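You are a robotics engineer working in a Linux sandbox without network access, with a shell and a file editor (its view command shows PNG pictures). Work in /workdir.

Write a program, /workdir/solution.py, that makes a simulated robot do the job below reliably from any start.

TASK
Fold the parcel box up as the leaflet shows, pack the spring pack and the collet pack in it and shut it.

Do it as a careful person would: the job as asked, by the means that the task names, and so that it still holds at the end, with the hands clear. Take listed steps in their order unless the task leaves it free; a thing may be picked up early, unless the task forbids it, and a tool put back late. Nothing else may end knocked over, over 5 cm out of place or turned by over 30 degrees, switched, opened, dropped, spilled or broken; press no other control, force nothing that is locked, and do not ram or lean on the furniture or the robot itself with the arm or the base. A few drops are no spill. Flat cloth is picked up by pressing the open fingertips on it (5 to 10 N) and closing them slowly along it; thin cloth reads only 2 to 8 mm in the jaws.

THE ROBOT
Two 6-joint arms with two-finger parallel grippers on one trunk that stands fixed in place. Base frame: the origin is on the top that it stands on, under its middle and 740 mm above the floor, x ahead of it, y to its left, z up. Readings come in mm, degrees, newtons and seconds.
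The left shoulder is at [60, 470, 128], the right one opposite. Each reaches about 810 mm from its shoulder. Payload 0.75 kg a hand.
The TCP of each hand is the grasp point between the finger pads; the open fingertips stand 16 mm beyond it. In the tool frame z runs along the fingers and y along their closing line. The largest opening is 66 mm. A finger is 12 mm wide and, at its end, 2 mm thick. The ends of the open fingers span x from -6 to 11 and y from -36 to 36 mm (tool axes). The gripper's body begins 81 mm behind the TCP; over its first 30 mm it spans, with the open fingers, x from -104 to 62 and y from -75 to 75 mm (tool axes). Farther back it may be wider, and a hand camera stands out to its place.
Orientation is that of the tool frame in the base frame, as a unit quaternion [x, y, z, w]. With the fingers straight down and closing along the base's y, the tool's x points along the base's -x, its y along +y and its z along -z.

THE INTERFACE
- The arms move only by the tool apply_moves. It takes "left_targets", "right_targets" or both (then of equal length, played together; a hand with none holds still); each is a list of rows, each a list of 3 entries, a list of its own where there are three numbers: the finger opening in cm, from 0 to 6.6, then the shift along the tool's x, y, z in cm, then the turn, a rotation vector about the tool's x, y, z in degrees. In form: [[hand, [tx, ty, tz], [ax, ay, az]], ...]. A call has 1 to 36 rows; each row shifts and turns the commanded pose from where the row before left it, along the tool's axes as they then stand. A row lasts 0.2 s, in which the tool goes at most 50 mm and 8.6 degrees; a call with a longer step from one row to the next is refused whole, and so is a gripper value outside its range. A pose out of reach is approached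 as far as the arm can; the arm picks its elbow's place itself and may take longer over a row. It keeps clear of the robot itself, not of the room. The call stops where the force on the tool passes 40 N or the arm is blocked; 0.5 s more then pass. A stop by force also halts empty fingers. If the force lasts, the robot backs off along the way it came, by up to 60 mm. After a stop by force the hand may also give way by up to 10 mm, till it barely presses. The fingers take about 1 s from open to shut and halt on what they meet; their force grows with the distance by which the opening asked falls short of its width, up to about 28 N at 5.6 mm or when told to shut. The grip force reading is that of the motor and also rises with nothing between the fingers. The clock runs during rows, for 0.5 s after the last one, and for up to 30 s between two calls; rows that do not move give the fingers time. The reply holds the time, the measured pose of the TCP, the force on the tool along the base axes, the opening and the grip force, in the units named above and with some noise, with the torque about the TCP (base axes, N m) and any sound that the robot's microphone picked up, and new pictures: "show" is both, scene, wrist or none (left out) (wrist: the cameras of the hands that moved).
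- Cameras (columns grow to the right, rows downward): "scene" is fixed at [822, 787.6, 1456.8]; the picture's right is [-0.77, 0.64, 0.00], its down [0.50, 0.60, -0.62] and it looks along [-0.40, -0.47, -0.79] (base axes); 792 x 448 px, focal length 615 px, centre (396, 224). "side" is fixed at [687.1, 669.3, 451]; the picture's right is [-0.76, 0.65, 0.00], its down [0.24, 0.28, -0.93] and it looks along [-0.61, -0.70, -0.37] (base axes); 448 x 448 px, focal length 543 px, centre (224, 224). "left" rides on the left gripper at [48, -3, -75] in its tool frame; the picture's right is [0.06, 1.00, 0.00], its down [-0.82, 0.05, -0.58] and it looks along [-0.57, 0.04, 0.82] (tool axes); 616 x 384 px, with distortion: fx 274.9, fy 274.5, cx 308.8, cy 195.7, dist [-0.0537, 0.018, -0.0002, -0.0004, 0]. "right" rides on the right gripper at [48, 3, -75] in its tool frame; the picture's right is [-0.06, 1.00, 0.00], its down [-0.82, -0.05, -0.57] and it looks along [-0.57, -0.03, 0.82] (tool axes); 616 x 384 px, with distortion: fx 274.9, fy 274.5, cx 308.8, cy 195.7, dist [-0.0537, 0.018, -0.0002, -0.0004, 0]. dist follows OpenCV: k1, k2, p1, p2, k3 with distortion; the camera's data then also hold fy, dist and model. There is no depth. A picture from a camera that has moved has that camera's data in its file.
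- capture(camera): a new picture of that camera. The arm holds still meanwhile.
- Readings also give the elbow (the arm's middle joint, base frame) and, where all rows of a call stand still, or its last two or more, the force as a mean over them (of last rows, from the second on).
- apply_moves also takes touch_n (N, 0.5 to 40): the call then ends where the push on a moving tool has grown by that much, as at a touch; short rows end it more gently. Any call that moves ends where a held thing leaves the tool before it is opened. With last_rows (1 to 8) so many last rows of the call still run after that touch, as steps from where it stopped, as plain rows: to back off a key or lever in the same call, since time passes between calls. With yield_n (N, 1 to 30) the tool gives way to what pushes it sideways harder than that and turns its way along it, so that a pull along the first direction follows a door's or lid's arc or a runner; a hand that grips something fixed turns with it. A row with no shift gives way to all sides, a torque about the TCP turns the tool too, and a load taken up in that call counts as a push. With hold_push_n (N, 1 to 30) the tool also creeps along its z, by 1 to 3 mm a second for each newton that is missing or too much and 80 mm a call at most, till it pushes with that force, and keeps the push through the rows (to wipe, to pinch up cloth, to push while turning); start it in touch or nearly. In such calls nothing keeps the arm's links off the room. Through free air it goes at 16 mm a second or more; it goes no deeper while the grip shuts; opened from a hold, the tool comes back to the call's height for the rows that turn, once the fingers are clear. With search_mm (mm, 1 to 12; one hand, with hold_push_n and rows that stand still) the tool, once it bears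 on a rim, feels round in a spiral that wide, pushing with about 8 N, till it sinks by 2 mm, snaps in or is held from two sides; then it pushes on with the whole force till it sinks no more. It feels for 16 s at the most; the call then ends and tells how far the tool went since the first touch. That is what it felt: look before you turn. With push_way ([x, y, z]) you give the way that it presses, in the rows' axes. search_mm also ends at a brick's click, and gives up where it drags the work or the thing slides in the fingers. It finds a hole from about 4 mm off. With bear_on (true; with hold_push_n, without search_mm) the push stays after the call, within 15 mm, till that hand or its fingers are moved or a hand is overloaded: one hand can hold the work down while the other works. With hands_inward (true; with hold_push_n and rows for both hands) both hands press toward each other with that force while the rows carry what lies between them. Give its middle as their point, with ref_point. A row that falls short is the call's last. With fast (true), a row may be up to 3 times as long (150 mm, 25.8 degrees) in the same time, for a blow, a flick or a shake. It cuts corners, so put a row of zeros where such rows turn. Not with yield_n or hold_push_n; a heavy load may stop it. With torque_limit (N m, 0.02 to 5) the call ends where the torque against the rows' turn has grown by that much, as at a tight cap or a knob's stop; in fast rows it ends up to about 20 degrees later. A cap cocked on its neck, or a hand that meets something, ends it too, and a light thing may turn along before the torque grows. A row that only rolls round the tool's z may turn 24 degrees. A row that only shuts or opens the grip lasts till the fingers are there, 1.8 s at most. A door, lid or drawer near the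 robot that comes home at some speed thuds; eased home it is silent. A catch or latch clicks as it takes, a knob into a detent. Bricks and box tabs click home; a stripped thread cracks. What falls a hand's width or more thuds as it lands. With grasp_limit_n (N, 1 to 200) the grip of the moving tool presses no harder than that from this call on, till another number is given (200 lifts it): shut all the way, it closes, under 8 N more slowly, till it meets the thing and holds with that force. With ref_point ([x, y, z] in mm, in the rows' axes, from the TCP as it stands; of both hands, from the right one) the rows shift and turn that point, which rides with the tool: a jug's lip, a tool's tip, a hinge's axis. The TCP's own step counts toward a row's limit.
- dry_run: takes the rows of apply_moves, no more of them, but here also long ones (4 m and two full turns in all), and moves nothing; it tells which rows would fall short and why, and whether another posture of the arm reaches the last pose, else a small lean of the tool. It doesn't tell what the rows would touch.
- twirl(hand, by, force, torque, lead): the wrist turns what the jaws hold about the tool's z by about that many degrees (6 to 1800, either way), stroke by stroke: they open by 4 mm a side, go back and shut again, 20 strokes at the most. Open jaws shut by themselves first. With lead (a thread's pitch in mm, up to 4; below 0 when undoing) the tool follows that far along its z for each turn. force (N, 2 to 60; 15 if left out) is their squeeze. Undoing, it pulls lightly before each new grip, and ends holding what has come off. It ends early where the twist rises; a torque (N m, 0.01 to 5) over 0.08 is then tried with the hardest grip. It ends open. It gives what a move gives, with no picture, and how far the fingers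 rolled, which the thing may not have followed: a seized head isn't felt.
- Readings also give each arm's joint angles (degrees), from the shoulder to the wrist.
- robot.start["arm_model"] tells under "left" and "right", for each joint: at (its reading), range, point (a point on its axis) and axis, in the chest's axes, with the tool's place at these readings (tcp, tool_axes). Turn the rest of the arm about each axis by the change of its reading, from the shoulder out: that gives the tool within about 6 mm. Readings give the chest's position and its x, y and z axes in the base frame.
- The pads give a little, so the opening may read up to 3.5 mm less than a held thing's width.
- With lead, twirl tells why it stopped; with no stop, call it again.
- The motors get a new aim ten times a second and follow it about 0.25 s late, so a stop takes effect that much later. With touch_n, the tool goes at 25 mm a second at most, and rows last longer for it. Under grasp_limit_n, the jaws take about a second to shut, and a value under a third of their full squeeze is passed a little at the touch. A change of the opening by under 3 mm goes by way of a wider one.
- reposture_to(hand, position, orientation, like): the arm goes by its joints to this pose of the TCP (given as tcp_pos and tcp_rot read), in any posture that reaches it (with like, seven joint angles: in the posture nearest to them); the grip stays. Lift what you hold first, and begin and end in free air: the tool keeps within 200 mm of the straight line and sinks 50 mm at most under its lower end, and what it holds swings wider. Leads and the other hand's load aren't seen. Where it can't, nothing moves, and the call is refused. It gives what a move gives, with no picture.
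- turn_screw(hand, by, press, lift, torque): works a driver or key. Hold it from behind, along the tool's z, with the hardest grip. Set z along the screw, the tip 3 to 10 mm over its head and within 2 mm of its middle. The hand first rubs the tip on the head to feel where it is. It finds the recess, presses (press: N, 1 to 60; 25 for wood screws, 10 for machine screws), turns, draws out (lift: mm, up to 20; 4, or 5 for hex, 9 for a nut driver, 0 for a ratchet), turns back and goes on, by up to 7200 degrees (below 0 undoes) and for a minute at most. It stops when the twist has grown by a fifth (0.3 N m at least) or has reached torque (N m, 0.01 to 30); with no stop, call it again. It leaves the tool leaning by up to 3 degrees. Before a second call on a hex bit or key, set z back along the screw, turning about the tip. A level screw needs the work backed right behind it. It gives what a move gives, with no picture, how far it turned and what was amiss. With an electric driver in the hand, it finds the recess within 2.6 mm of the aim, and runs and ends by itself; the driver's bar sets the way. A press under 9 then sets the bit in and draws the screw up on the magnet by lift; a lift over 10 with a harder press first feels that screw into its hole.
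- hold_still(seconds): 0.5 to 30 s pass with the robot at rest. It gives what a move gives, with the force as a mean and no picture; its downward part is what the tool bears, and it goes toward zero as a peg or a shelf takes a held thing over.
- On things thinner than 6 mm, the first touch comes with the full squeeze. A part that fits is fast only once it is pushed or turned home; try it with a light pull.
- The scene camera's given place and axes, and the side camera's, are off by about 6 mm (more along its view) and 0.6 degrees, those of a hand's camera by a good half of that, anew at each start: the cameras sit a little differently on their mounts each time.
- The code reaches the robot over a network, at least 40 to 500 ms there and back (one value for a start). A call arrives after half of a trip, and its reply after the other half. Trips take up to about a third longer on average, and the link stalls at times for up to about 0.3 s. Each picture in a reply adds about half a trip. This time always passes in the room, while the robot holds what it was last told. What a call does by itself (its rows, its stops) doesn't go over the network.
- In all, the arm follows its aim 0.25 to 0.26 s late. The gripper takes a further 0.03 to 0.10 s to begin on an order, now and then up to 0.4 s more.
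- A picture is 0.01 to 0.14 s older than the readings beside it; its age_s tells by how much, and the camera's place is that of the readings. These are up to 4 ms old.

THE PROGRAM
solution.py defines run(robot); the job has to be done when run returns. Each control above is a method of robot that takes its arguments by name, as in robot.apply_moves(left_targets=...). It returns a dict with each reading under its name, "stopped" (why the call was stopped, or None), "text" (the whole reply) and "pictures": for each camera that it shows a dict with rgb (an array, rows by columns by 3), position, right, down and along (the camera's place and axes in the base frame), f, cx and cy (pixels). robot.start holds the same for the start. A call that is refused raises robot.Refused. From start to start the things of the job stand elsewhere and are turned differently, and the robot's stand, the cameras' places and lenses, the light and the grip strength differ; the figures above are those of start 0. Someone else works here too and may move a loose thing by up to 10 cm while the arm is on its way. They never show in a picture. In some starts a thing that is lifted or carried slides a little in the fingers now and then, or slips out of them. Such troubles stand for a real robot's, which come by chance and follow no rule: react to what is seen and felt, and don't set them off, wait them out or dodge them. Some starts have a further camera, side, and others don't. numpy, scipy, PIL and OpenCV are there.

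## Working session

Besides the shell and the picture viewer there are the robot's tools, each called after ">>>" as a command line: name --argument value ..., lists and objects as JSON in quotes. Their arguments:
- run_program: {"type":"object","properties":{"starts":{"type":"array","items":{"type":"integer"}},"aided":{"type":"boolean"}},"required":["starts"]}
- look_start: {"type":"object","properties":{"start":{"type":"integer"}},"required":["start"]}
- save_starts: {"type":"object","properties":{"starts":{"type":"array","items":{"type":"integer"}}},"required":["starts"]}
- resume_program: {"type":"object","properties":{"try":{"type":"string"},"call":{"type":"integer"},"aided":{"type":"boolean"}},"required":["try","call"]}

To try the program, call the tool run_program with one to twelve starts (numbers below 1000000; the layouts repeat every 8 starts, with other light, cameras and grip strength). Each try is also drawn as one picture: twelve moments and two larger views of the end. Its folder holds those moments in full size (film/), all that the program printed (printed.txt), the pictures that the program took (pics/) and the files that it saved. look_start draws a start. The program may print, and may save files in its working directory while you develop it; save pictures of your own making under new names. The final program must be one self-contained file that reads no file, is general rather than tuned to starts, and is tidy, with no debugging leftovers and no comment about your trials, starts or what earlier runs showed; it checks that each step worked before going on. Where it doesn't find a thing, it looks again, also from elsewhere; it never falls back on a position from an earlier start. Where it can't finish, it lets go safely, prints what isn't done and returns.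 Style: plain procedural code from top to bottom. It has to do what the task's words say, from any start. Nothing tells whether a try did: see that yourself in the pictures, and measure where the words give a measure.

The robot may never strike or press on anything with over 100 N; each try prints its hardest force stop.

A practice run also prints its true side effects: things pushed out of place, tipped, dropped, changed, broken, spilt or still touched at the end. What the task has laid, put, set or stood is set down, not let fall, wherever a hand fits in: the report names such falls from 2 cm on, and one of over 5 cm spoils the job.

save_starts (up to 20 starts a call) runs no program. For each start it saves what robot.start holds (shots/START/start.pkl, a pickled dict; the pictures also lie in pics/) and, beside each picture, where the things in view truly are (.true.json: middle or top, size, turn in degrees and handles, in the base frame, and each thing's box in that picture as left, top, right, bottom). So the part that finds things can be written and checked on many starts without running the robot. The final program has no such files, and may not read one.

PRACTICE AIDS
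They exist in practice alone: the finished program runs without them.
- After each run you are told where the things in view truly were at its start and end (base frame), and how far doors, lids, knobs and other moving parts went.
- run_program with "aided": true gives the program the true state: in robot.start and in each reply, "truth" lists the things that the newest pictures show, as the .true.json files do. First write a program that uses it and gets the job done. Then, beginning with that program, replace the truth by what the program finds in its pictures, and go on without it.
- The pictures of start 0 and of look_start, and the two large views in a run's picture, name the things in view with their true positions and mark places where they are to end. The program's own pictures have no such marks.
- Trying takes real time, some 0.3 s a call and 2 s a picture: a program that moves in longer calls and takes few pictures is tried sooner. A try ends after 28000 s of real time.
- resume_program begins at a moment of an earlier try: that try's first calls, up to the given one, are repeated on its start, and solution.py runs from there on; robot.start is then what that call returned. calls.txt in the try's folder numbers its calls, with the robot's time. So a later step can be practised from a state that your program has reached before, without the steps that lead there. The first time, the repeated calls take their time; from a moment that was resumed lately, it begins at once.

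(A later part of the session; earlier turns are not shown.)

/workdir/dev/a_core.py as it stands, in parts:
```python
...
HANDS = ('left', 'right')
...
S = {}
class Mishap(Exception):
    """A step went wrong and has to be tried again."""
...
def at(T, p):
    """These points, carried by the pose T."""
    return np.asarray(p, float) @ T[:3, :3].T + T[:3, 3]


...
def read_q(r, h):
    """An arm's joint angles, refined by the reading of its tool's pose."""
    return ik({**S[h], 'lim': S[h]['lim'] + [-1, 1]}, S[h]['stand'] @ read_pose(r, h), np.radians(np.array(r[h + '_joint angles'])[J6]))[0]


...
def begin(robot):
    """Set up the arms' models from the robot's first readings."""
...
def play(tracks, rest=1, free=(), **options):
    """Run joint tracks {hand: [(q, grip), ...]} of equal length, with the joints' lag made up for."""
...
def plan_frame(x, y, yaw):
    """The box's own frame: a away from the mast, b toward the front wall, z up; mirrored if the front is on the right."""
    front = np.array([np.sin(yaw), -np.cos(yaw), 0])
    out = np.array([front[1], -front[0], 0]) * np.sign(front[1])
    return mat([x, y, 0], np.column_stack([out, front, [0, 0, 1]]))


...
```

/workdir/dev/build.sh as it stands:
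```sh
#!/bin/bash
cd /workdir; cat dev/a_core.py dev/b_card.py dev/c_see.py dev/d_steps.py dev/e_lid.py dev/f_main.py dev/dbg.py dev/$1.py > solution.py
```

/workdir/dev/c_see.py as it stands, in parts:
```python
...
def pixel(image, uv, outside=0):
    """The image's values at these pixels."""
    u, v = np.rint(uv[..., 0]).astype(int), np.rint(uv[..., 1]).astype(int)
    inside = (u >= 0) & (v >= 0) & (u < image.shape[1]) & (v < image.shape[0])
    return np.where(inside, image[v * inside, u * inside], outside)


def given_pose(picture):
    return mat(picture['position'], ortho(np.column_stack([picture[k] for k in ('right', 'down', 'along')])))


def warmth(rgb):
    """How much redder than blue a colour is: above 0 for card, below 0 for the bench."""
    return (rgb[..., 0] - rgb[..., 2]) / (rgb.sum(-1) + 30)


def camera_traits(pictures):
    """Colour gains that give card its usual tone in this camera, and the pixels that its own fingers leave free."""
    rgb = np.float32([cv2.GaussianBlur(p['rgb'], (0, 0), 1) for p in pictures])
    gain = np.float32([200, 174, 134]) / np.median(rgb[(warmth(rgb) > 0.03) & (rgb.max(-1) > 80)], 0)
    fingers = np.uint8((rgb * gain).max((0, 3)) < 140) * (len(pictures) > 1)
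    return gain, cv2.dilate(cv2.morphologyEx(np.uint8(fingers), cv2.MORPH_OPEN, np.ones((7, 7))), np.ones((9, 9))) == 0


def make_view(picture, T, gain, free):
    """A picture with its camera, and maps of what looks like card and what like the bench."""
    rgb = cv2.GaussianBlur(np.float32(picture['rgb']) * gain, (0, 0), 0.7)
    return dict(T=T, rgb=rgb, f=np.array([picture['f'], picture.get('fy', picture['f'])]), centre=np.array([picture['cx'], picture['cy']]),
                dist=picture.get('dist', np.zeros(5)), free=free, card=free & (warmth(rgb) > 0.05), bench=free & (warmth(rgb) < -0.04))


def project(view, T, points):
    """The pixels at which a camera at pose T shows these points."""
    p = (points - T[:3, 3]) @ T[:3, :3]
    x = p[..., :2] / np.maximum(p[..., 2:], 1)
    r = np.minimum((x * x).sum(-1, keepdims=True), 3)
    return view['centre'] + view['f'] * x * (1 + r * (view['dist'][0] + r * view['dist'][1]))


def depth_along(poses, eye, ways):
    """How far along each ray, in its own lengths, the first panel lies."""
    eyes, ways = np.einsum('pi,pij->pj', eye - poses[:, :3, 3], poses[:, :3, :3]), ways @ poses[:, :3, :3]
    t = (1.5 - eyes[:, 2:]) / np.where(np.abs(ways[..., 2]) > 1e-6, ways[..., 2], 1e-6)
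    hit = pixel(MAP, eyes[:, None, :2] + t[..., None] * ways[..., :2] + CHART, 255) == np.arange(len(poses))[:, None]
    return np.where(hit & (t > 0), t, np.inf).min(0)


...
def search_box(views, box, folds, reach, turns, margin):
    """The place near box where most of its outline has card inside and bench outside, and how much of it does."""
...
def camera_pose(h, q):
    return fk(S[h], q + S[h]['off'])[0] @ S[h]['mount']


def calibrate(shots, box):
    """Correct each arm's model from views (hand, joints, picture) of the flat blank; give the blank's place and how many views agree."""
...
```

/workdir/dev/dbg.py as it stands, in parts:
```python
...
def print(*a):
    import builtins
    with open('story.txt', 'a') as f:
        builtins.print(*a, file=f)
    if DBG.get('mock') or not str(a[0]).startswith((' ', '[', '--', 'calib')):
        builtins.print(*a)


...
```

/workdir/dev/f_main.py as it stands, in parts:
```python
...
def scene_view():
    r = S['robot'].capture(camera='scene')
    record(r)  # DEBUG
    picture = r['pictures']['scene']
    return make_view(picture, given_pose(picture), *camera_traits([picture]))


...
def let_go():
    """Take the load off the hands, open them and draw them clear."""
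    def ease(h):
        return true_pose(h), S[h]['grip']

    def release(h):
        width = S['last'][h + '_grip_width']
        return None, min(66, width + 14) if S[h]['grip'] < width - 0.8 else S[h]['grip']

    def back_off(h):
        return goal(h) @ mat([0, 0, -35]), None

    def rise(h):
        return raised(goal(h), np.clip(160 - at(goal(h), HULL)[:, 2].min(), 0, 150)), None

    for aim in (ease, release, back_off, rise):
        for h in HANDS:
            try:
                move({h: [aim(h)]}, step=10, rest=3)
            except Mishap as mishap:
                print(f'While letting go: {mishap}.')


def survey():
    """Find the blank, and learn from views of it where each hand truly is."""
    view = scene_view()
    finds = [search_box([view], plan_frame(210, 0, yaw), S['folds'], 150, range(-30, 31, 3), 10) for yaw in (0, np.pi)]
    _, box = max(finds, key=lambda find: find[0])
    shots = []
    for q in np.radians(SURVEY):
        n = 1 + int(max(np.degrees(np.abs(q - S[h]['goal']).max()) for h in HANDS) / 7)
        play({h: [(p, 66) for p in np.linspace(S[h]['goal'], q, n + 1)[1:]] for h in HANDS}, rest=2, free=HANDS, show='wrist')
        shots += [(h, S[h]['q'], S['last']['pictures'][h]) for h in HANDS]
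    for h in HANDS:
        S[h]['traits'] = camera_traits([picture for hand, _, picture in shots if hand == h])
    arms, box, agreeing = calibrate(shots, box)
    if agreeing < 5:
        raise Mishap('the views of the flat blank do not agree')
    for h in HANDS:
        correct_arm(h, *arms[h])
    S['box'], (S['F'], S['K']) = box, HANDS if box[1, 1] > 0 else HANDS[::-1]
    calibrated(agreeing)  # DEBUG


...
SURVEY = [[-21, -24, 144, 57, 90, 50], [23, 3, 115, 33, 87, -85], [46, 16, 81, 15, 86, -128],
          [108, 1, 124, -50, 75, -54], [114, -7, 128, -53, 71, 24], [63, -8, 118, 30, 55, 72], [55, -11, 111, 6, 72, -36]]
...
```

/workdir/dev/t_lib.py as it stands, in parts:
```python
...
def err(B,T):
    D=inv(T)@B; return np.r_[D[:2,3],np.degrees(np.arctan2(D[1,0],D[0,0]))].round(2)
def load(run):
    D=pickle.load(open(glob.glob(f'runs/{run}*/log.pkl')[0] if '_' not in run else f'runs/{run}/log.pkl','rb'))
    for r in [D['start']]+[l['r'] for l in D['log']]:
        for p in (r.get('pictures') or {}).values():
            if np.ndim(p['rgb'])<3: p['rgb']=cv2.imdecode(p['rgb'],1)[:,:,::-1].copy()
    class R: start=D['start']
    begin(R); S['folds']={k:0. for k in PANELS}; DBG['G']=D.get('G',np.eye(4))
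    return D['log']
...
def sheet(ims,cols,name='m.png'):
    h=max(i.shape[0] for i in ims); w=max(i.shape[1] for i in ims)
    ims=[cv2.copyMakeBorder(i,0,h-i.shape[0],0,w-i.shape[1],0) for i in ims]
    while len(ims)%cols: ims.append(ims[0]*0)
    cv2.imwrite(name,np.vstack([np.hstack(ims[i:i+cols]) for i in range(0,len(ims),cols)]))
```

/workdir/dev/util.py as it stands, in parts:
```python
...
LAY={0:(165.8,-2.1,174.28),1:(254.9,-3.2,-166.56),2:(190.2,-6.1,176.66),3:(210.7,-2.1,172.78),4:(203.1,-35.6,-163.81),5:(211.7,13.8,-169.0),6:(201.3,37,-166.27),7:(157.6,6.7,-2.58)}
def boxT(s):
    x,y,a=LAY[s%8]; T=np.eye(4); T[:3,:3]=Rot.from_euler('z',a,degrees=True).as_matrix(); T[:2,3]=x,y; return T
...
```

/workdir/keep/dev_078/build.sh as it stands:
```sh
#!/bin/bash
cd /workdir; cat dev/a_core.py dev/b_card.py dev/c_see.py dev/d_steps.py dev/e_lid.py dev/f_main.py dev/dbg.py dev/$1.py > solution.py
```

```bash
cd /workdir; cat > dev/t_cast.py <<'E'
import sys; sys.path.insert(0,'dev')
from t_lib import *
from util import boxT
import os
rows=[]
starts=sorted(int(d) for d in os.listdir('shots'))
ims=[]
for s in starts:
    st=pickle.load(open(f'shots/{s}/start.pkl','rb'))
    class R: start=st
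    begin(R)
    sc=st['pictures']['scene']
    g,fr=camera_traits([sc])
    v=make_view(sc,given_pose(sc),np.float32([1,1,1]),fr)
    B=boxT(s)
    xy=np.stack(np.meshgrid(np.arange(-70,71,10),np.arange(-80,300,10),[3]),-1).reshape(-1,3)
    uv=np.rint(project(v,v['T'],at(B,xy))).astype(int)
    c=v['rgb'][uv[:,1],uv[:,0]]; w=warmth(c); card=np.median(c[w>np.median(w)],0)
    xy=np.stack(np.meshgrid(np.arange(60,330,10),np.r_[np.arange(-560,-420,10),np.arange(420,560,10)],[0]),-1).reshape(-1,3)
    uv=np.rint(project(v,v['T'],xy)).astype(int); uv=uv[uv[:,1]<448]
    c=v['rgb'][uv[:,1],uv[:,0]]; w=warmth(c); bench=np.median(c[(c.max(1)>60)],0)
    print(s,s%8,'gain',g.round(2),'card',card.round(),warmth(card).round(3),warmth(card*g).round(3),'bench',bench.round(),warmth(bench).round(3),warmth(bench*g).round(3))
    if s in (71,0,1,15,503,511,519,527,535): ims.append(sc['rgb'][:,:,::-1])
sheet([cv2.resize(i,None,fx=.66,fy=.66) for i in ims],3)
E
python3 dev/t_cast.py
```

```text
0 0 gain [0.9 0.9 0.8] card [182. 160. 131.] 0.101 0.146 bench [ 93. 118. 159.] -0.167 -0.119
1 1 gain [1. 1. 1.] card [164. 141. 108.] 0.126 0.134 bench [ 82. 105. 141.] -0.165 -0.158
2 2 gain [1.  1.  1.1] card [177. 147. 106.] 0.154 0.145 bench [ 93. 100. 110.] -0.052 -0.064
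3 3 gain [1. 1. 1.] card [178. 151. 112.] 0.141 0.153 bench [ 94. 115. 142.] -0.125 -0.114
4 4 gain [1. 1. 1.] card [169. 136. 100.] 0.16 0.145 bench [ 95. 114. 144.] -0.128 -0.144
5 5 gain [1. 1. 1.] card [166. 135.  95.] 0.167 0.151 bench [ 89. 109. 137.] -0.131 -0.15
6 6 gain [1. 1. 1.] card [173. 150. 112.] 0.13 0.146 bench [ 93. 119. 151.] -0.146 -0.131
7 7 gain [0.8 0.8 0.7] card [253. 227. 180.] 0.106 0.136 bench [88. 91. 93.] -0.017 0.013
8 0 gain [0.9 0.9 0.8] card [186. 161. 123.] 0.127 0.153 bench [122. 144. 175.] -0.113 -0.085
9 1 gain [1.2 1.1 1.2] card [133. 114.  80.] 0.148 0.149 bench [ 69.  90. 116.] -0.151 -0.16
10 2 gain [1. 1. 1.] card [173. 146. 110.] 0.138 0.141 bench [ 85. 102. 127.] -0.123 -0.123
11 3 gain [1.  0.9 1. ] card [195. 164. 117.] 0.154 0.149 bench [ 93. 115. 140.] -0.124 -0.131
12 4 gain [0.8 0.8 0.8] card [215. 190. 147.] 0.117 0.141 bench [120. 154. 197.] -0.153 -0.127
13 5 gain [0.8 0.7 0.7] card [221. 198. 153.] 0.113 0.147 bench [115. 145. 181.] -0.139 -0.103
14 6 gain [1. 1. 1.] card [162. 135.  97.] 0.153 0.153 bench [ 86. 106. 134.] -0.136 -0.138
15 7 gain [0.9 0.9 0.9] card [188. 157. 112.] 0.157 0.17 bench [ 97. 115. 142.] -0.116 -0.101
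71 7 gain [1.2 1.1 1. ] card [180. 147. 102.] 0.171 0.237 bench [ 96. 114. 136.] -0.105 -0.034
75 3 gain [1. 1. 1.] card [202. 180. 139.] 0.115 0.128 bench [ 94. 118. 149.] -0.141 -0.131
500 4 gain [1.  1.1 1.1] card [156. 127.  91.] 0.159 0.144 bench [ 88. 106. 133.] -0.125 -0.144
501 5 gain [0.8 0.8 0.8] card [224. 183. 132.] 0.161 0.165 bench [133. 153. 184.] -0.101 -0.095
502 6 gain [0.9 0.8 0.7] card [185. 165. 133.] 0.102 0.151 bench [135. 164. 204.] -0.13 -0.077
503 7 gain [0.9 0.9 0.9] card [156. 128.  94.] 0.152 0.157 bench [ 97. 106. 132.] -0.097 -0.089
504 0 gain [1.1 1.1 1. ] card [209. 188. 153.] 0.097 0.122 bench [104. 134. 178.] -0.166 -0.143
505 1 gain [0.8 0.8 0.8] card [216. 184. 144.] 0.125 0.148 bench [113. 136. 173.] -0.133 -0.105
506 2 gain [0.9 0.9 0.9] card [196. 165. 129.] 0.129 0.134 bench [102. 124. 161.] -0.142 -0.133
507 3 gain [0.9 0.9 0.9] card [175. 156. 119.] 0.117 0.147 bench [108. 134. 167.] -0.136 -0.105
508 4 gain [1.  0.9 0.9] card [160. 144. 113.] 0.105 0.141 bench [124. 152. 191.] -0.136 -0.098
509 5 gain [1.  0.9 1. ] card [237. 195. 142.] 0.158 0.168 bench [ 96. 113. 139.] -0.114 -0.106
510 6 gain [0.9 0.8 0.8] card [185. 158. 123.] 0.125 0.155 bench [100. 121. 153.] -0.13 -0.096
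511 7 gain [0.9 0.9 0.9] card [195. 173. 134.] 0.116 0.149 bench [116. 141. 173.] -0.123 -0.089
512 0 gain [0.9 0.9 0.9] card [204. 175. 132.] 0.133 0.135 bench [135. 157. 190.] -0.107 -0.104
513 1 gain [0.9 0.8 0.8] card [192. 166. 126.] 0.128 0.148 bench [ 99. 123. 156.] -0.138 -0.115
514 2 gain [1.1 1.1 1.1] card [218. 181. 141.] 0.134 0.121 bench [ 94. 111. 143.] -0.132 -0.147
515 3 gain [1. 1. 1.] card [193. 165. 123.] 0.136 0.139 bench [ 89. 111. 135.] -0.127 -0.127
516 4 gain [1. 1. 1.] card [183. 153. 113.] 0.145 0.14 bench [ 99. 120. 149.] -0.126 -0.134
517 5 gain [0.9 0.9 0.8] card [143. 114.  77.] 0.183 0.199 bench [127. 142. 166.] -0.084 -0.065
518 6 gain [0.9 0.9 0.9] card [185. 157. 114.] 0.146 0.139 bench [126. 146. 172.] -0.097 -0.104
519 7 gain [0.9 0.9 0.9] card [218. 189. 138.] 0.139 0.146 bench [117. 142. 170.] -0.115 -0.107
520 0 gain [0.9 0.8 0.8] card [195. 173. 136.] 0.111 0.148 bench [120. 147. 184.] -0.132 -0.091
521 1 gain [1. 1. 1.] card [188. 151. 107.] 0.169 0.184 bench [ 97. 112. 135.] -0.101 -0.083
522 2 gain [1. 1. 1.] card [201. 166. 117.] 0.162 0.158 bench [ 99. 113. 124.] -0.068 -0.071
523 3 gain [1.  1.  0.9] card [181. 164. 128.] 0.105 0.136 bench [ 85. 114. 146.] -0.163 -0.136
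524 4 gain [0.8 0.8 0.8] card [232. 196. 147.] 0.14 0.147 bench [132. 155. 190.] -0.115 -0.106
525 5 gain [1.  0.9 0.8] card [222. 184. 133.] 0.157 0.22 bench [129. 147. 174.] -0.095 -0.023
526 6 gain [1.1 1.1 1.1] card [154. 128.  89.] 0.162 0.148 bench [ 84.  99. 122.] -0.113 -0.134
527 7 gain [0.8 0.8 0.7] card [217. 182. 136.] 0.142 0.173 bench [105. 121. 150.] -0.112 -0.077
528 0 gain [0.9 0.9 0.9] card [186. 154. 109.] 0.16 0.171 bench [121. 138. 161.] -0.088 -0.078
529 1 gain [0.9 0.9 0.9] card [185. 164. 127.] 0.115 0.132 bench [ 89. 115. 151.] -0.162 -0.146
530 2 gain [1.  1.  0.9] card [163. 143. 111.] 0.115 0.136 bench [ 80. 101. 115.] -0.106 -0.087
531 3 gain [0.9 0.9 0.9] card [197. 167. 125.] 0.139 0.141 bench [ 91. 112. 142.] -0.137 -0.137
532 4 gain [1.  1.  1.1] card [178. 150. 108.] 0.15 0.141 bench [100. 123. 149.] -0.123 -0.136
533 5 gain [1.2 1.1 1.1] card [157. 139. 104.] 0.125 0.137 bench [ 82. 105. 134.] -0.149 -0.144
534 6 gain [0.9 0.8 0.8] card [183. 153. 113.] 0.147 0.174 bench [117. 138. 170.] -0.116 -0.085
535 7 gain [0.9 0.8 0.8] card [186. 163. 131.] 0.108 0.144 bench [ 90. 114. 159.] -0.175 -0.134
536 0 gain [0.9 0.9 0.9] card [188. 161. 117.] 0.142 0.16 bench [120. 140. 164.] -0.097 -0.077
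537 1 gain [0.9 0.9 1. ] card [163. 138.  96.] 0.157 0.145 bench [ 95. 119. 148.] -0.136 -0.151
538 2 gain [0.9 0.8 0.8] card [201. 174. 133.] 0.126 0.142 bench [154. 173. 202.] -0.087 -0.07
539 3 gain [0.9 0.9 0.9] card [202. 177. 136.] 0.122 0.13 bench [ 95. 122. 159.] -0.158 -0.15
540 4 gain [1. 1. 1.] card [140. 118.  86.] 0.145 0.148 bench [ 85. 106. 140.] -0.153 -0.152
541 5 gain [0.9 0.9 0.9] card [213. 182. 140.] 0.129 0.132 bench [134. 156. 193.] -0.115 -0.11
542 6 gain [0.9 0.8 0.8] card [210. 189. 155.] 0.094 0.133 bench [114. 146. 196.] -0.168 -0.124
543 7 gain [0.9 0.8 0.8] card [182. 151. 121.] 0.126 0.148 bench [100. 120. 159.] -0.143 -0.114
544 0 gain [0.9 0.9 0.8] card [214. 175. 131.] 0.152 0.163 bench [139. 152. 180.] -0.083 -0.067
545 1 gain [1.1 1.1 1.1] card [169. 146. 112.] 0.124 0.139 bench [ 86. 104. 137.] -0.144 -0.132
546 2 gain [0.9 0.8 0.8] card [192. 159. 117.] 0.149 0.162 bench [125. 144. 172.] -0.101 -0.084
547 3 gain [1.1 1.1 1.2] card [163. 137.  96.] 0.159 0.152 bench [ 81.  97. 119.] -0.115 -0.131
548 4 gain [0.9 0.9 0.9] card [174. 142. 107.] 0.148 0.144 bench [103. 122. 153.] -0.121 -0.124
549 5 gain [1.1 1.  1. ] card [203. 162. 114.] 0.175 0.205 bench [115. 124. 142.] -0.066 -0.033
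550 6 gain [0.9 0.9 0.9] card [203. 172. 130.] 0.136 0.142 bench [118. 144. 180.] -0.13 -0.121
551 7 gain [1.1 1.1 1.1] card [195. 171. 129.] 0.127 0.127 bench [ 83.  99. 127.] -0.129 -0.134
552 0 gain [0.9 0.8 0.8] card [194. 166. 127.] 0.13 0.155 bench [109. 130. 161.] -0.122 -0.094
553 1 gain [1. 1. 1.] card [155. 129.  97.] 0.142 0.143 bench [ 91. 113. 152.] -0.159 -0.158
554 2 gain [1.  1.  1.1] card [186. 158. 117.] 0.139 0.136 bench [ 74.  94. 123.] -0.151 -0.157
555 3 gain [1.1 1.  1.1] card [180. 154. 114.] 0.138 0.133 bench [ 93. 116. 144.] -0.133 -0.141
556 4 gain [0.8 0.8 0.8] card [202. 170. 132.] 0.13 0.148 bench [115. 136. 173.] -0.128 -0.105
557 5 gain [1.  0.9 0.9] card [193. 163. 124.] 0.136 0.14 bench [ 90. 112. 146.] -0.147 -0.142
```

View /workdir/m.png

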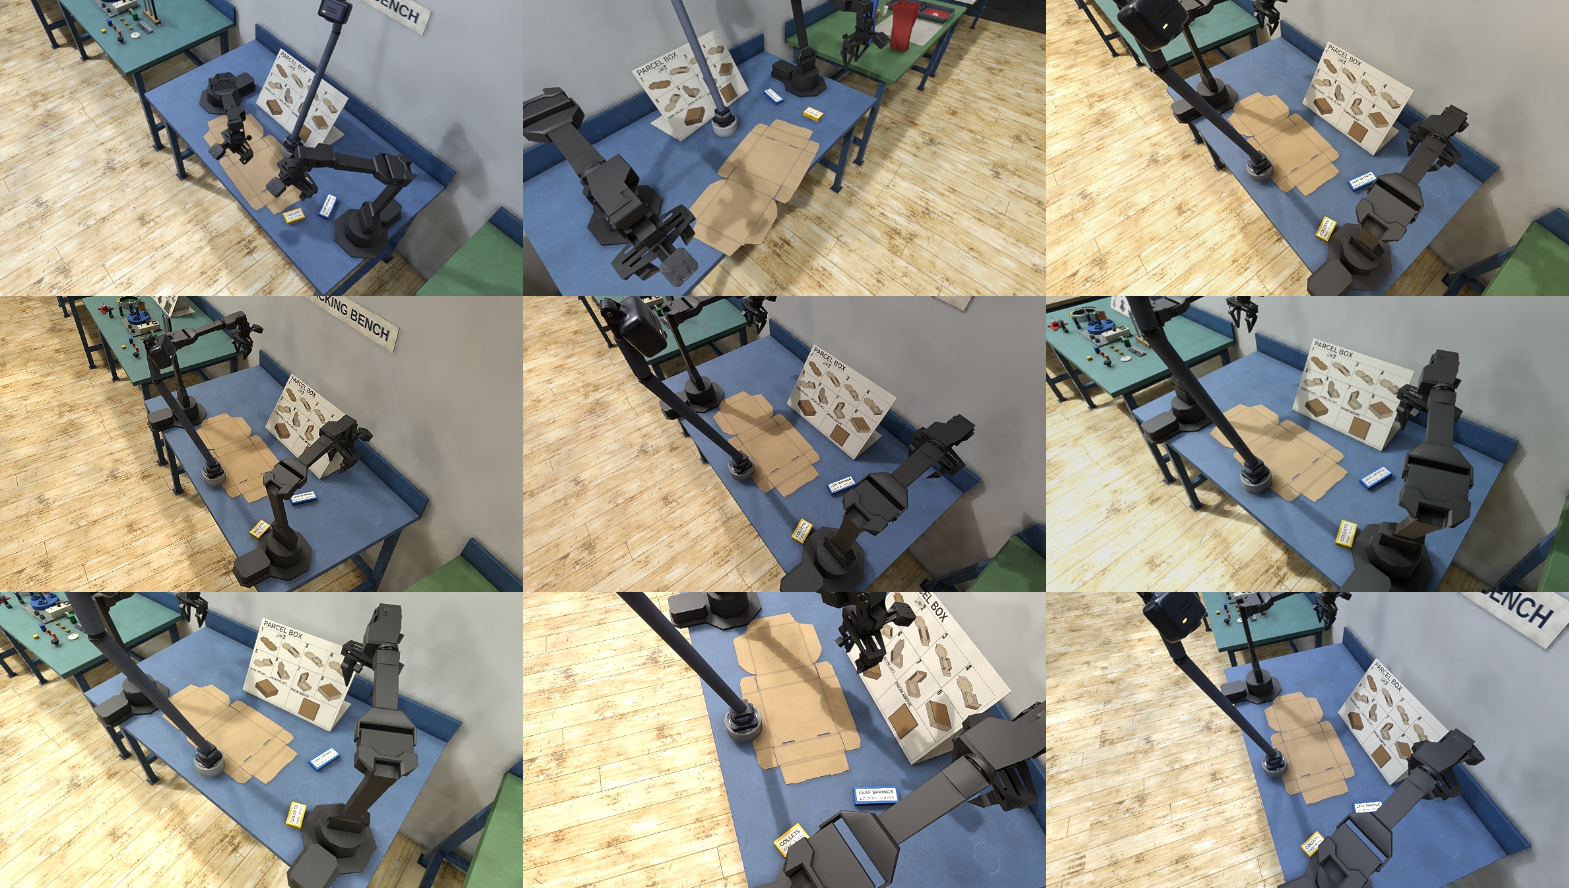

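```bash
cd /workdir; python3 - <<'E'
import re
p='dev/c_see.py'; s=open(p).read()
old=s[s.index("def camera_traits"):s.index("def make_view")]
new='''def card_gain(rgb):
    """Colour gains that give the card among these pixels its usual tone."""
    card = rgb[(warmth(rgb) > 0.06) & (rgb.max(-1) > 80)]
    return np.float32([200, 174, 134] / np.median(card, 0) if len(card) > 50 else np.ones(3))


def camera_traits(pictures):
    """A hand camera's colour gains, and the pixels that its own fingers leave free."""
    rgb = np.float32([cv2.GaussianBlur(p['rgb'], (0, 0), 1) for p in pictures])
    gain = card_gain(rgb)
    fingers = np.uint8((rgb * gain).max((0, 3)) < 140)
    return gain, cv2.dilate(cv2.morphologyEx(fingers, cv2.MORPH_OPEN, np.ones((7, 7))), np.ones((9, 9))) == 0


'''
s=s.replace(old,new)
s=s.replace('''def depth_along(''','''def fixed_view(picture):
    """The view of a fixed camera, with its colours set by the card on the bench before the robot."""
    plain = make_view(picture, given_pose(picture), np.float32(1), np.ones(picture['rgb'].shape[:2], bool))
    uv = project(plain, plain['T'], np.mgrid[100:300:4, -250:250:4, :1].reshape(3, -1).T)
    return make_view(picture, plain['T'], card_gain(np.stack([pixel(plain['rgb'][..., i], uv) for i in range(3)], -1)), plain['free'])


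def depth_along(''')
open(p,'w').write(s)
p='dev/f_main.py'; s=open(p).read()
s=s.replace('''    picture = r['pictures']['scene']
    return make_view(picture, given_pose(picture), *camera_traits([picture]))
''','''    return fixed_view(r['pictures']['scene'])
''')
open(p,'w').write(s)
E
grep -n "camera_traits" dev/*.py | grep -v "^dev/t_\|^dev/c_see" ; dev/build.sh exp10
cat > dev/t_cast2.py <<'E'
import sys; sys.path.insert(0,'dev')
from t_lib import *
from util import boxT
import os
for s in sorted(int(d) for d in os.listdir('shots')):
    st=pickle.load(open(f'shots/{s}/start.pkl','rb'))
    class R: start=st
    begin(R)
    sc=st['pictures']['scene']
    t=time.time()
    v=fixed_view(sc)
    finds=[search_box([v], plan_frame(210, 0, yaw), S['folds'], 150, range(-30, 31, 3), 10) for yaw in (0, np.pi)]
    sco,B=max(finds,key=lambda f:f[0])
    x,y,a=LAY[s%8]
    e=err(B,plan_frame(x,y,np.radians(a)))
    g=v['rgb'][100:300,200:600].mean((0,1))/sc['rgb'][100:300,200:600].mean((0,1))
    print(s,s%8,sorted(int(f[0]) for f in finds),e,(g/g[1]).round(2),'BAD' if np.hypot(*e[:2])>30 or abs(e[2])>6 else '',round(time.time()-t,1))
E
python3 dev/t_cast2.py
```

```text
dev/f_main.py:57:        S[h]['traits'] = camera_traits([picture for hand, _, picture in shots if hand == h])
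0 0 [37, 69] [-7.  11.5 -0.3] [1.  1.  0.9]  0.6
1 1 [11, 69] [-6.3 -5.5  1.6] [1. 1. 1.]  0.5
2 2 [6, 92] [  0.6 -13.9   0.3] [1.  1.  1.1]  0.6
3 3 [18, 80] [-1.   2.  -1.8] [1. 1. 1.]  0.6
4 4 [14, 45] [-8.2 18.6 -1.2] [0.9 1.  1. ]  0.6
5 5 [13, 54] [  3.6 -24.9   1. ] [0.9 1.  1.1]  0.6
6 6 [52, 87] [  4.4 -18.6  -1.7] [1. 1. 1.]  0.5
7 7 [14, 85] [12.2 -3.9  0.4] [1.1 1.  1. ]  0.6
8 0 [19, 91] [-5.  -8.4 -0.3] [1. 1. 1.]  0.6
9 1 [36, 56] [-11.4  16.3   1.6] [1.  1.  1.1]  0.7
10 2 [8, 83] [ 0.  -3.9  0.3] [1. 1. 1.]  0.6
11 3 [4, 55] [ 21.4 -15.3   1.2] [1.  1.  1.1]  0.6
12 4 [8, 48] [-1.4  6.2 -1.2] [1. 1. 1.]  0.5
13 5 [36, 54] [-0.5  6.4  1. ] [1. 1. 1.]  0.6
14 6 [36, 79] [ 1.8 12.9  1.3] [1. 1. 1.]  0.6
15 7 [-1, 64] [ -8.6 -22.9   0.4] [1.  1.  1.1]  0.6
71 7 [4, 52] [ 2.2 -3.4  0.4] [0.9 1.  1.1]  0.5
75 3 [31, 61] [17.6 14.4  1.2] [1. 1. 1.]  0.5
500 4 [5, 45] [-13.8  -0.6   1.8] [1. 1. 1.]  0.5
501 5 [47, 68] [-2.4 -3.4  1. ] [1. 1. 1.]  0.6
502 6 [49, 94] [-10.3   5.6  -1.7] [1.  1.  0.9]  0.5
503 7 [0, 77] [-17.3   7.5   0.4] [0.9 1.  1. ]  0.6
504 0 [24, 78] [ 5.  -7.4 -0.3] [1.  1.  0.9]  0.5
505 1 [35, 68] [5.7 1.9 1.6] [1. 1. 1.]  0.4
506 2 [14, 71] [10.  -3.3  0.3] [1. 1. 1.]  0.5
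507 3 [13, 77] [  2.8 -27.8  -1.8] [1. 1. 1.]  0.5
508 4 [20, 65] [11.  13.1 -1.2] [1.1 1.  0.9]  0.4
509 5 [10, 58] [ -6.2 -23.    1. ] [0.9 1.  1.1]  0.4
510 6 [43, 72] [-29.5 -30.9  -1.7] [1. 1. 1.] BAD 0.4
511 7 [16, 77] [2.7 6.6 0.4] [1. 1. 1.]  0.4
512 0 [30, 72] [-5.  -8.4 -0.3] [1. 1. 1.]  0.4
513 1 [13, 50] [-6.3 -5.5  1.6] [1. 1. 1.]  0.4
514 2 [24, 71] [-21.1  14.9   0.3] [1. 1. 1.]  0.4
515 3 [14, 81] [  1.6 -17.9  -1.8] [1. 1. 1.]  0.4
516 4 [10, 71] [-1.4  6.2 -1.2] [1. 1. 1.]  0.4
517 5 [31, 54] [  5.5 -15.1   1. ] [1.  1.  1.1]  0.4
518 6 [60, 92] [-2.9 -6.5 -1.7] [1. 1. 1.]  0.4
519 7 [-3, 73] [  1.8 -13.4   0.4] [1. 1. 1.]  0.4
520 0 [29, 88] [-17.9  20.4  -0.3] [1. 1. 1.]  0.4
521 1 [7, 63] [ -8.7 -15.2  -1.4] [0.9 1.  1.1]  0.4
522 2 [9, 92] [ 0.  -3.9  0.3] [1.  1.  1.1]  0.4
523 3 [30, 77] [-2.2 11.9  1.2] [1.1 1.  1. ]  0.5
524 4 [3, 55] [ 5.4 -6.2 -1.2] [1. 1. 1.]  0.4
525 5 [57, 77] [21.1 12.4  1. ] [1. 1. 1.]  0.4
526 6 [33, 93] [-10.3   5.6   1.3] [1.  1.  1.1]  0.5
527 7 [13, 89] [12.7  6.1  0.4] [1. 1. 1.]  0.5
528 0 [28, 82] [ 3.  12.5 -0.3] [1.  1.  1.1]  0.4
529 1 [21, 69] [ 5.7  1.9 -1.4] [1. 1. 1.]  0.4
530 2 [8, 56] [-19.9  -5.1   0.3] [1. 1. 1.]  0.4
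531 3 [14, 68] [-9.6 -9.2  1.2] [1. 1. 1.]  0.4
532 4 [17, 62] [-1.4  6.2 -1.2] [1.  1.  1.1]  0.4
533 5 [15, 43] [ -4.3 -13.2   1. ] [1. 1. 1.]  0.4
534 6 [48, 87] [-0.6  3.2  1.3] [1. 1. 1.]  0.5
535 7 [19, 82] [2.7 6.6 0.4] [1.  1.  0.9]  0.5
536 0 [33, 67] [-6.   1.5 -0.3] [1. 1. 1.]  0.4
537 1 [33, 57] [-1.7 14.   1.6] [1.  1.  1.1]  0.4
538 2 [14, 54] [ 20.6 -12.7   0.3] [1. 1. 1.]  0.4
539 3 [13, 69] [-10.9   0.7   1.2] [1. 1. 1.]  0.4
540 4 [-2, 51] [15.  -8.9 -1.2] [1. 1. 1.]  0.4
541 5 [44, 60] [-0.5  6.4  1. ] [1. 1. 1.]  0.4
542 6 [62, 85] [-2.9 -6.5 -1.7] [1.  1.  0.9]  0.4
543 7 [-3, 88] [-7.7 -3.   0.4] [1. 1. 1.]  0.5
544 0 [27, 82] [ -4.  -18.4  -0.3] [0.9 1.  1. ]  0.4
545 1 [12, 64] [ 3.4 -7.8  1.6] [1. 1. 1.]  0.5
546 2 [13, 86] [-10.5   5.5   0.3] [1. 1. 1.]  0.5
547 3 [13, 79] [-1.   2.  -1.8] [1.  1.  1.1]  0.4
548 4 [3, 48] [-29.  -17.    1.8] [1. 1. 1.] BAD 0.4
549 5 [33, 50] [-2.4 -3.4  1. ] [0.9 1.  1.1]  0.4
550 6 [59, 83] [-0.6  3.2  1.3] [1. 1. 1.]  0.4
551 7 [2, 67] [ 11.3 -23.8   0.4] [1. 1. 1.]  0.4
552 0 [9, 65] [ 5.  -7.4 -0.3] [1. 1. 1.]  0.4
553 1 [33, 57] [20.1 19.1 -1.4] [1. 1. 1.]  0.4
554 2 [11, 76] [-0.6  6.1  0.3] [1. 1. 1.]  0.4
555 3 [15, 83] [-1.   2.  -1.8] [1. 1. 1.]  0.4
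556 4 [31, 59] [ 4.2 25.4 -1.2] [1. 1. 1.]  0.4
557 5 [27, 43] [ -4.3 -13.2   1. ] [1. 1. 1.]  0.4
```

```bash
cd /workdir; python3 - <<'E'
p='dev/f_main.py'; s=open(p).read()
old=s[s.index("def survey"):s.index("    for h in HANDS:\n        correct_arm")]
new='''def survey():
    """Find the blank, in the scene picture or else from the hands, and learn from views of it where each hand truly is."""
    scene, shots = scene_view(), []
    for q in np.radians(SURVEY):
        n = 1 + int(max(np.degrees(np.abs(q - S[h]['goal']).max()) for h in HANDS) / 7)
        play({h: [(p, 66) for p in np.linspace(S[h]['goal'], q, n + 1)[1:]] for h in HANDS}, rest=2, free=HANDS, show='wrist')
        shots += [(h, S[h]['q'], S['last']['pictures'][h]) for h in HANDS]
    for h in HANDS:
        S[h]['traits'] = camera_traits([picture for hand, _, picture in shots if hand == h])
    for views in ([scene], [make_view(picture, camera_pose(h, q), *S[h]['traits']) for h, q, picture in shots]):
        finds = [search_box(views, plan_frame(210, 0, yaw), S['folds'], 150, range(-30, 31, 3), 10) for yaw in (0, np.pi)]
        arms, box, agreeing = calibrate(shots, max(finds, key=lambda find: find[0])[1])
        if agreeing >= 5:
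            break
    else:
        raise Mishap('the views of the flat blank do not agree')
'''
s=s.replace(old,new)
open(p,'w').write(s)
E
dev/build.sh exp10
cat > dev/t_cast3.py <<'E'
import sys; sys.path.insert(0,'dev')
from t_lib import *
import os
for d in sorted(glob.glob('runs/078_start*')+glob.glob('runs/059_start*')+glob.glob('runs/064_start*')):
    if not os.path.exists(d+'/log.pkl'): continue
    s=int(d.split('start')[1]); L=load(os.path.basename(d))
    sh=[l['r'] for l in L if 'left' in (l['r'].get('pictures') or {})][:7]
    shots=[(h,read_q(r,h),r['pictures'][h]) for r in sh for h in HANDS]
    for h in HANDS: S[h]['traits']=camera_traits([p for hh,_,p in shots if hh==h])
    views=[make_view(p,camera_pose(h,q),*S[h]['traits']) for h,q,p in shots]
    x,y,a=LAY[s%8]; T=plan_frame(x,y,np.radians(a))
    t=time.time()
    finds=[search_box(views, plan_frame(210, 0, yaw), S['folds'], 150, range(-30, 31, 3), 10) for yaw in (0, np.pi)]
    B=max(finds,key=lambda f:f[0])[1]; t1=time.time()-t
    arms,box,ag=calibrate(shots,B)
    bw=[np.median(warmth(v['rgb'])[v['bench']]).round(2) for v in views[:2]]
    print(s,s%8,sorted(int(f[0]) for f in finds),err(B,T),'->',err(box,T),ag,[S[h]['traits'][0].round(2) for h in HANDS],bw,round(t1),round(time.time()-t),flush=True)
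E
python3 dev/t_cast3.py
```

```text
Traceback (most recent call last):
  File "/workdir/dev/t_cast3.py", line 17, in <module>
    print(s,s%8,sorted(int(f[0]) for f in finds),err(B,T),'->',err(box,T),ag,[S[h]['traits'][0].round(2) for h in HANDS],bw,round(t1),round(time.time()-t),flush=True)
    ~~~~~^^^^^^^^^^^^^^^^^^^^^^^^^^^^^^^^^^^^^^^^^^^^^^^^^^^^^^^^^^^^^^^^^^^^^^^^^^^^^^^^^^^^^^^^^^^^^^^^^^^^^^^^^^^^^^^^^^^^^^^^^^^^^^^^^^^^^^^^^^^^^^^^^^^^^^^^^^^^^
TypeError: print() got an unexpected keyword argument 'flush'
```

```bash
cd /workdir; tail -60 runs/078_start75/story.txt | cut -c1-200; ls runs/078_start75 runs/078_start75/film
```

```text
  [184] rolled [-0.9 -1.2 -0.2]  front=89 inner=58 top=97
  [187] pinched [-0.9 -1.2 -0.2]  inner=70 top=92
      l at[-0.9 86.4 15.5] off[-3.9 -6.6  1.5] F[ 0.  -6.6  3.8] g20.9
  [189] rock10 [-0.3 -1.6 -0.3]  inner=100 top=80 heard: click, click
      l at[ 0.2 93.  15.5] off[-2.8 -0.   1.5] F[-5.  12.3  3.7] g9.9
[195] t=494 look q0.51 [212.9 -23.9] err[ 0.5 -0.1 -0. ] moved[-0.1 -1.1 -0.3] front:90/90 top:84/80 inner:95/99 s+:89 e++:89/90 s-:89 e-+:89/90 |
-- 9 the tabs 195
[197] t=497 look q0.51 [213.  -23.9] err[ 0.6 -0.1 -0. ] moved[-0.5  0.1  0. ] |
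-- 10 the back wall 197
[204] t=517 look q0.49 [226.8  65. ] err[ 0.6  0.1 -0.1] moved[ 0.2 -1.1 -0.4] |
  [209] tipped [-1.6  8.4 -0.3] tilt29
      l at[ 4.4 99.7 14.5] off[ 1.4 -1.  -0.2] F[ 5.4 -5.7 -1.3] g8.2
  [217] ears [-1.1 -0.7 -0.2]  e+-=120 e--=119 flap=19 inner=97 lid=7 top=83
  [222] back [ 0.3 -0.9 -0.6]  back=86 e+-=129 e--=128 flap=-11 lid=14
      r at[  5.8 -67.3 255.2] off[ 2.8 -5.  -0.7] F[ -6.4 -24.4 -11. ] g2.5
[229] t=591 look q0.45 [235.3  63.7] err[ 0.8  0.5 -0.3] moved[ 7.7 -1.7 -0.2] back:25/26 lid:-1/-2 flap:0/-0 e+-:82/82 e--:82/82 | back=26 e+-=82 e--=82 flap=-0 lid=-2
-- 11 a wing 229
[236] t=612 look q0.47 [227.3  64.7] err[ 0.5 -0.5 -0.1] moved[ 0.9 -0.8 -0.4] |
  [243] over [-0.6  0.4 -0.1]  w+=109
      r at[  79.9 -265.7  101.6] off[ 1.1 -1.4 -1.4] F[ 9.6  3.2 -2.8] g2.0
[249] t=643 look q0.50 [227.2  65.3] err[0.7 0.  0.1] moved[-0.8  0.5 -0.2] back:26/26 lid:-0/-2 w+:54/55 | w+=55
-- 12 a wing 249
  [256] over [-0.5 -0.1  0. ]  lid=2 w-=108
      r at[ -79.6 -262.9  103.2] off[-0.6 -0.7 -0.4] F[-4.9 -6.2  0.6] g1.8
[262] t=676 look q0.49 [227.4  65.6] err[0.9 0.3 0.1] moved[-0.7 -0.  -0.1] back:24/24 lid:-1/-1 w-:55/55 | lid=-1 w-=55
-- 13 the flap 262
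  [269] flap [-1.1 -0.2 -0.1]  flap=119 lid=2
      r at[   4.1 -291.9  116.3] off[ 1.1 -0.2  1.6] F[ -1.6 -10.5   2.1] g1.8
[275] t=712 look q0.50 [227.2  65.5] err[0.6 0.3 0. ] moved[-0.9 -0.3 -0.1] back:26/25 lid:-2/-1 flap:61/61 | flap=61 lid=-1
-- 14 packing the spring pack 275
  [280] spring clear 0.20 [ 58.5 312.9   0. ] 25 (array([ 58.8, 312.8,   9. ]), -155.0, 0)
  [282] spring clear 1.06 [ 57.4 312.3   0. ] 25 (array([ 58.8, 312.8,   9. ]), -155.0, 0)
  [282] collet clear 0.59 [190.6 321.6   0. ] 38 (array([191.8, 321.6,   9. ]), -144.0, 0)
[289] t=750 look q0.50 [227.1  65.6] err[0.6 0.3 0.1] moved[-0.6 -0.3 -0. ] |
  [294] spring clear 0.61 [ 59.1 410.1   0. ] 18 (array([ 58.9, 410.8,   9. ]), -161.0, 0)
  [294] collet clear 0.06 [113.  501.6   0. ] 28 (array([191.8, 321.6,   9. ]), -144.0, 0)
Trouble with packing the spring pack: the spring pack lies out of reach, under the arm's base.
    in fill_box:1279 put_pack:1266 draw_from_base:1219
[304] t=781 look q0.49 [227.   65.6] err[ 0.5  0.4 -0. ] moved[-0.6 -0.3 -0.1] |
  [309] spring clear 0.61 [ 58.7 410.3   0. ] 20 (array([ 58.9, 410.8,   9. ]), -161.0, 0)
  [309] collet clear 0.06 [111.7 498.6   0. ] 30 (array([191.8, 321.6,   9. ]), -144.0, 0)
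Trouble with packing the spring pack: the spring pack lies out of reach, under the arm's base.
    in fill_box:1279 put_pack:1266 draw_from_base:1219
[319] t=812 look q0.50 [227.   65.8] err[0.5 0.6 0. ] moved[-0.5 -0.4  0. ] |
  [324] spring clear 0.61 [ 59.5 409.8   0. ] 18 (array([ 58.9, 410.8,   9. ]), -161.0, 0)
  [324] collet clear 0.06 [111.7 498.9   0. ] 28 (array([191.8, 321.6,   9. ]), -144.0, 0)
Trouble with packing the spring pack: the spring pack lies out of reach, under the arm's base.
    in fill_box:1279 put_pack:1266 draw_from_base:1219
[334] t=843 look q0.50 [227.4  65.6] err[ 0.9  0.3 -0. ] moved[-0.5 -0.6 -0. ] |
  [339] spring clear 0.61 [ 59. 410.   0.] 20 (array([ 58.9, 410.8,   9. ]), -161.0, 0)
  [339] collet clear 0.06 [112.4 497.    0. ] 28 (array([191.8, 321.6,   9. ]), -144.0, 0)
Trouble with packing the spring pack: the spring pack lies out of reach, under the arm's base.
    in fill_box:1279 put_pack:1266 draw_from_base:1219
[349] t=874 look q0.49 [227.2  65.7] err[0.7 0.5 0. ] moved[-0.9 -0.3  0. ] |
  [354] spring clear 0.61 [ 58.9 410.4   0. ] 20 (array([ 58.9, 410.8,   9. ]), -161.0, 0)
  [354] collet clear 0.06 [113.1 496.5   0. ] 30 (array([191.8, 321.6,   9. ]), -144.0, 0)
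Trouble with packing the spring pack: the spring pack lies out of reach, under the arm's base.
    in fill_box:1279 put_pack:1266 draw_from_base:1219
[364] t=906 look q0.49 [227.   65.6] err[0.5 0.4 0.1] moved[-0.7 -0.5 -0. ] |
STUCK packing the spring pack keeps going wrong
runs/078_start75:
calls.txt
ck0.pkl
ck1.pkl
ck10.pkl
ck11.pkl
ck12.pkl
ck13.pkl
ck14.pkl
ck2.pkl
ck3.pkl
ck4.pkl
ck5.pkl
ck6.pkl
ck7.pkl
ck8.pkl
ck9.pkl
film
film.png
log.pkl
pics
printed.txt
solution.py
story.txt

runs/078_start75/film:
00_0s.png
01_48s.png
02_91s.png
03_130s.png
04_202s.png
05_328s.png
06_453s.png
07_481s.png
08_570s.png
09_664s.png
10_783s.png
11_906s.png
```

```bash
cd /workdir; sed -i 's/,flush=True//' dev/t_cast3.py; timeout 550 python3 -u dev/t_cast3.py; cat dev/b_card.py | sed -n 1,140p
```

```text
48 0 [-18, 82] [ 4.   2.5 -0.3] -> [-0.7 -1.4 -0.5] 7 [array([1. , 0.9, 0.9], dtype=float32), array([0.8, 0.9, 0.8], dtype=float32)] [np.float32(-0.12), np.float32(-0.11)] 4 8
49 1 [16, 115] [ 3.4 -7.8  1.6] -> [-4.3  2.6  0.2] 7 [array([1., 1., 1.], dtype=float32), array([1., 1., 1.], dtype=float32)] [np.float32(-0.12), np.float32(-0.13)] 4 8
50 2 [23, 114] [ 0.  -3.9 -2.7] -> [0.8 0.8 0.4] 7 [array([0.9, 0.9, 0.8], dtype=float32), array([0.9, 0.9, 0.8], dtype=float32)] [np.float32(-0.12), np.float32(-0.12)] 4 8
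51 3 [6, 84] [10.2 -6.7 -1.8] -> [-8.3 -1.4  0. ] 7 [array([0.9, 0.9, 0.9], dtype=float32), array([0.9, 0.9, 0.9], dtype=float32)] [np.float32(-0.12), np.float32(-0.12)] 4 9
52 4 [0, 26] [ 99.9 -75.2  10.8] -> [45.5 -8.3 -1.4] 0 [array([1., 1., 1.], dtype=float32), array([1. , 1. , 1.1], dtype=float32)] [np.float32(-0.13), np.float32(-0.14)] 4 6
53 5 [108, 155] [17.2 -7.2  4. ] -> [-5.6 -1.4  0.1] 7 [array([1., 1., 1.], dtype=float32), array([0.9, 0.9, 0.9], dtype=float32)] [np.float32(-0.13), np.float32(-0.13)] 5 11
54 6 [49, 58] [9.2 0.8 1.3] -> [-5.9 -1.9 -0.1] 7 [array([1. , 0.9, 0.9], dtype=float32), array([1. , 1. , 0.9], dtype=float32)] [np.float32(-0.12), np.float32(-0.13)] 5 10
55 7 [23, 35] [-7.7 -3.   0.4] -> [-2.6 -2.9 -0.1] 7 [array([0.9, 1. , 1.1], dtype=float32), array([1. , 1.1, 1.2], dtype=float32)] [np.float32(-0.13), np.float32(-0.12)] 5 9
58 2 [19, 222] [ 0.  -3.9  0.3] -> [0.6 1.  0.4] 7 [array([1. , 1.1, 1.1], dtype=float32), array([0.9, 0.9, 0.9], dtype=float32)] [np.float32(-0.13), np.float32(-0.13)] 5 9
69 5 [106, 157] [ 7.4 -5.3  1. ] -> [-5.6 -1.5  0. ] 7 [array([0.9, 1. , 0.9], dtype=float32), array([0.9, 0.9, 0.9], dtype=float32)] [np.float32(-0.11), np.float32(-0.12)] 5 10
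70 6 [54, 63] [  29.5 -168.8    7.3] -> [  25.8 -144.    -0.2] 1 [array([0.9, 1. , 1. ], dtype=float32), array([1. , 1. , 1.1], dtype=float32)] [np.float32(-0.13), np.float32(-0.13)] 5 9
71 7 [30, 32] [-7.7 -3.   0.4] -> [-2.6 -2.7 -0. ] 7 [array([0.9, 0.9, 1. ], dtype=float32), array([1. , 1. , 1.1], dtype=float32)] [np.float32(-0.13), np.float32(-0.13)] 5 10
72 0 [-6, 58] [ 4.   2.5 -0.3] -> [-0.9 -1.1 -0.5] 7 [array([1. , 0.9, 0.9], dtype=float32), array([1. , 1. , 0.9], dtype=float32)] [np.float32(-0.12), np.float32(-0.13)] 5 11
73 1 [13, 133] [ 3.4 -7.8  1.6] -> [-4.5  2.7  0.2] 7 [array([0.9, 0.9, 1. ], dtype=float32), array([0.8, 0.8, 0.8], dtype=float32)] [np.float32(-0.11), np.float32(-0.11)] 5 10
74 2 [23, 144] [ 0.  -3.9  0.3] -> [0.9 1.1 0.4] 7 [array([1.1, 1. , 0.9], dtype=float32), array([1. , 0.9, 0.9], dtype=float32)] [np.float32(-0.14), np.float32(-0.14)] 5 9
75 3 [15, 48] [20.1 -5.4 -4.8] -> [-8.1 -1.4  0. ] 7 [array([1. , 0.9, 1. ], dtype=float32), array([0.9, 1. , 1. ], dtype=float32)] [np.float32(-0.12), np.float32(-0.13)] 5 9
76 4 [2, 24] [ 102.4 -138.4   13.8] -> [ 102.4 -138.4   13.8] 0 [array([0.9, 0.9, 1. ], dtype=float32), array([1.2, 1.3, 1.4], dtype=float32)] [np.float32(-0.12), np.float32(-0.14)] 5 7
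77 5 [107, 174] [ 7.4 -5.3  1. ] -> [-5.5 -1.   0.1] 6 [array([0.9, 0.9, 0.9], dtype=float32), array([0.9, 0.9, 0.9], dtype=float32)] [np.float32(-0.12), np.float32(-0.13)] 5 11
78 6 [52, 66] [ 6.8 -8.9  1.3] -> [-5.9 -1.7 -0.1] 7 [array([0.9, 0.9, 0.9], dtype=float32), array([0.9, 0.9, 0.9], dtype=float32)] [np.float32(-0.12), np.float32(-0.12)] 4 9
79 7 [1, 16] [-7.7 -3.   0.4] -> [-2.2 -2.6 -0.1] 7 [array([1. , 0.9, 0.9], dtype=float32), array([1. , 1. , 0.9], dtype=float32)] [np.float32(-0.13), np.float32(-0.12)] 5 10
80 0 [-3, 114] [ 4.   2.5 -0.3] -> [-0.9 -1.4 -0.4] 7 [array([0.9, 1. , 1.1], dtype=float32), array([0.9, 0.9, 0.9], dtype=float32)] [np.float32(-0.13), np.float32(-0.13)] 5 9
81 1 [10, 94] [ 13.1 -10.1   4.6] -> [-4.4  2.6  0.2] 7 [array([1., 1., 1.], dtype=float32), array([0.9, 0.9, 0.9], dtype=float32)] [np.float32(-0.13), np.float32(-0.13)] 5 9


# ---- The blank ----

def both(half):
    """An outline made of this half and its mirror image."""
    return half + [(-a, b) for a, b in half[::-1]]


def make_panels():
    """Each panel of the flat blank: its parent, a point on its crease, the way out from there, and its outline."""
    panels = dict(
        base=(None, (0, 0), (0, 1), both([(91.2, -96.6), (91.2, 96.6)])),
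        front=('base', (0, 96.6), (0, 1), both([(92.4, 96.6), (92.4, 149.6)])),
        top=('front', (0, 149.6), (0, 1), both([(88.8, 149.6), (88.8, 156.5)])),
        inner=('top', (0, 156.5), (0, 1), both([(88.8, 156.5), (86, 208), (66, 208), (66, 210.9), (35, 210.9), (35, 208)])),
        back=('base', (0, -96.6), (0, -1), both([(91.3, -149.5), (91.3, -96.6)])),
        lid=('back', (0, -149.5), (0, -1), both([(87, -332.6), (87, -149.5)])),
        flap=('lid', (0, -332.6), (0, -1), both([(70, -376.6), (82, -332.6)])))
    side = [(91.2, -93.1), (144.3, -93.1), (144.3, 93.1), (91.2, 93.1)]
    wing = [(87, 155), (100, 158.5), (116.4, 175.7), (131.7, 204), (131.7, 308), (87, 325)]
    ear = [(94.7, 93.1), (142.4, 93.1), (142.4, 133), (132.8, 152.5), (94.7, 152.5)]
    for s in (1, -1):
        panels['side', s] = 'base', (91.2 * s, 0), (s, 0), [(s * a, b) for a, b in side]
        panels['wing', s] = 'lid', (87 * s, 0), (s, 0), [(s * a, -b) for a, b in wing]
        for e in (1, -1):
            panels['ear', s, e] = ('side', s), (0, 93.1 * e), (0, e), [(s * a, e * b) for a, b in ear]
    return panels


PANELS = make_panels()
PACKS = dict(spring=(110, 2, 0), collet=(75, 0, 2))  # length, strongest and weakest colour channel; each is 45 wide and 18 high


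def panel_pose(name, folds):
    """Where a panel of the flat blank goes, in the box's frame, with the creases at these angles (degrees)."""
    parent, point, out, _ = PANELS[name]
    if parent is None:
        return np.eye(4)
    p = np.array([*point, 1.5])
    R = rotm(np.array([out[1], -out[0], 0]) * np.radians(folds[name]))
    return panel_pose(parent, folds) @ mat(p - R @ p, R)
```

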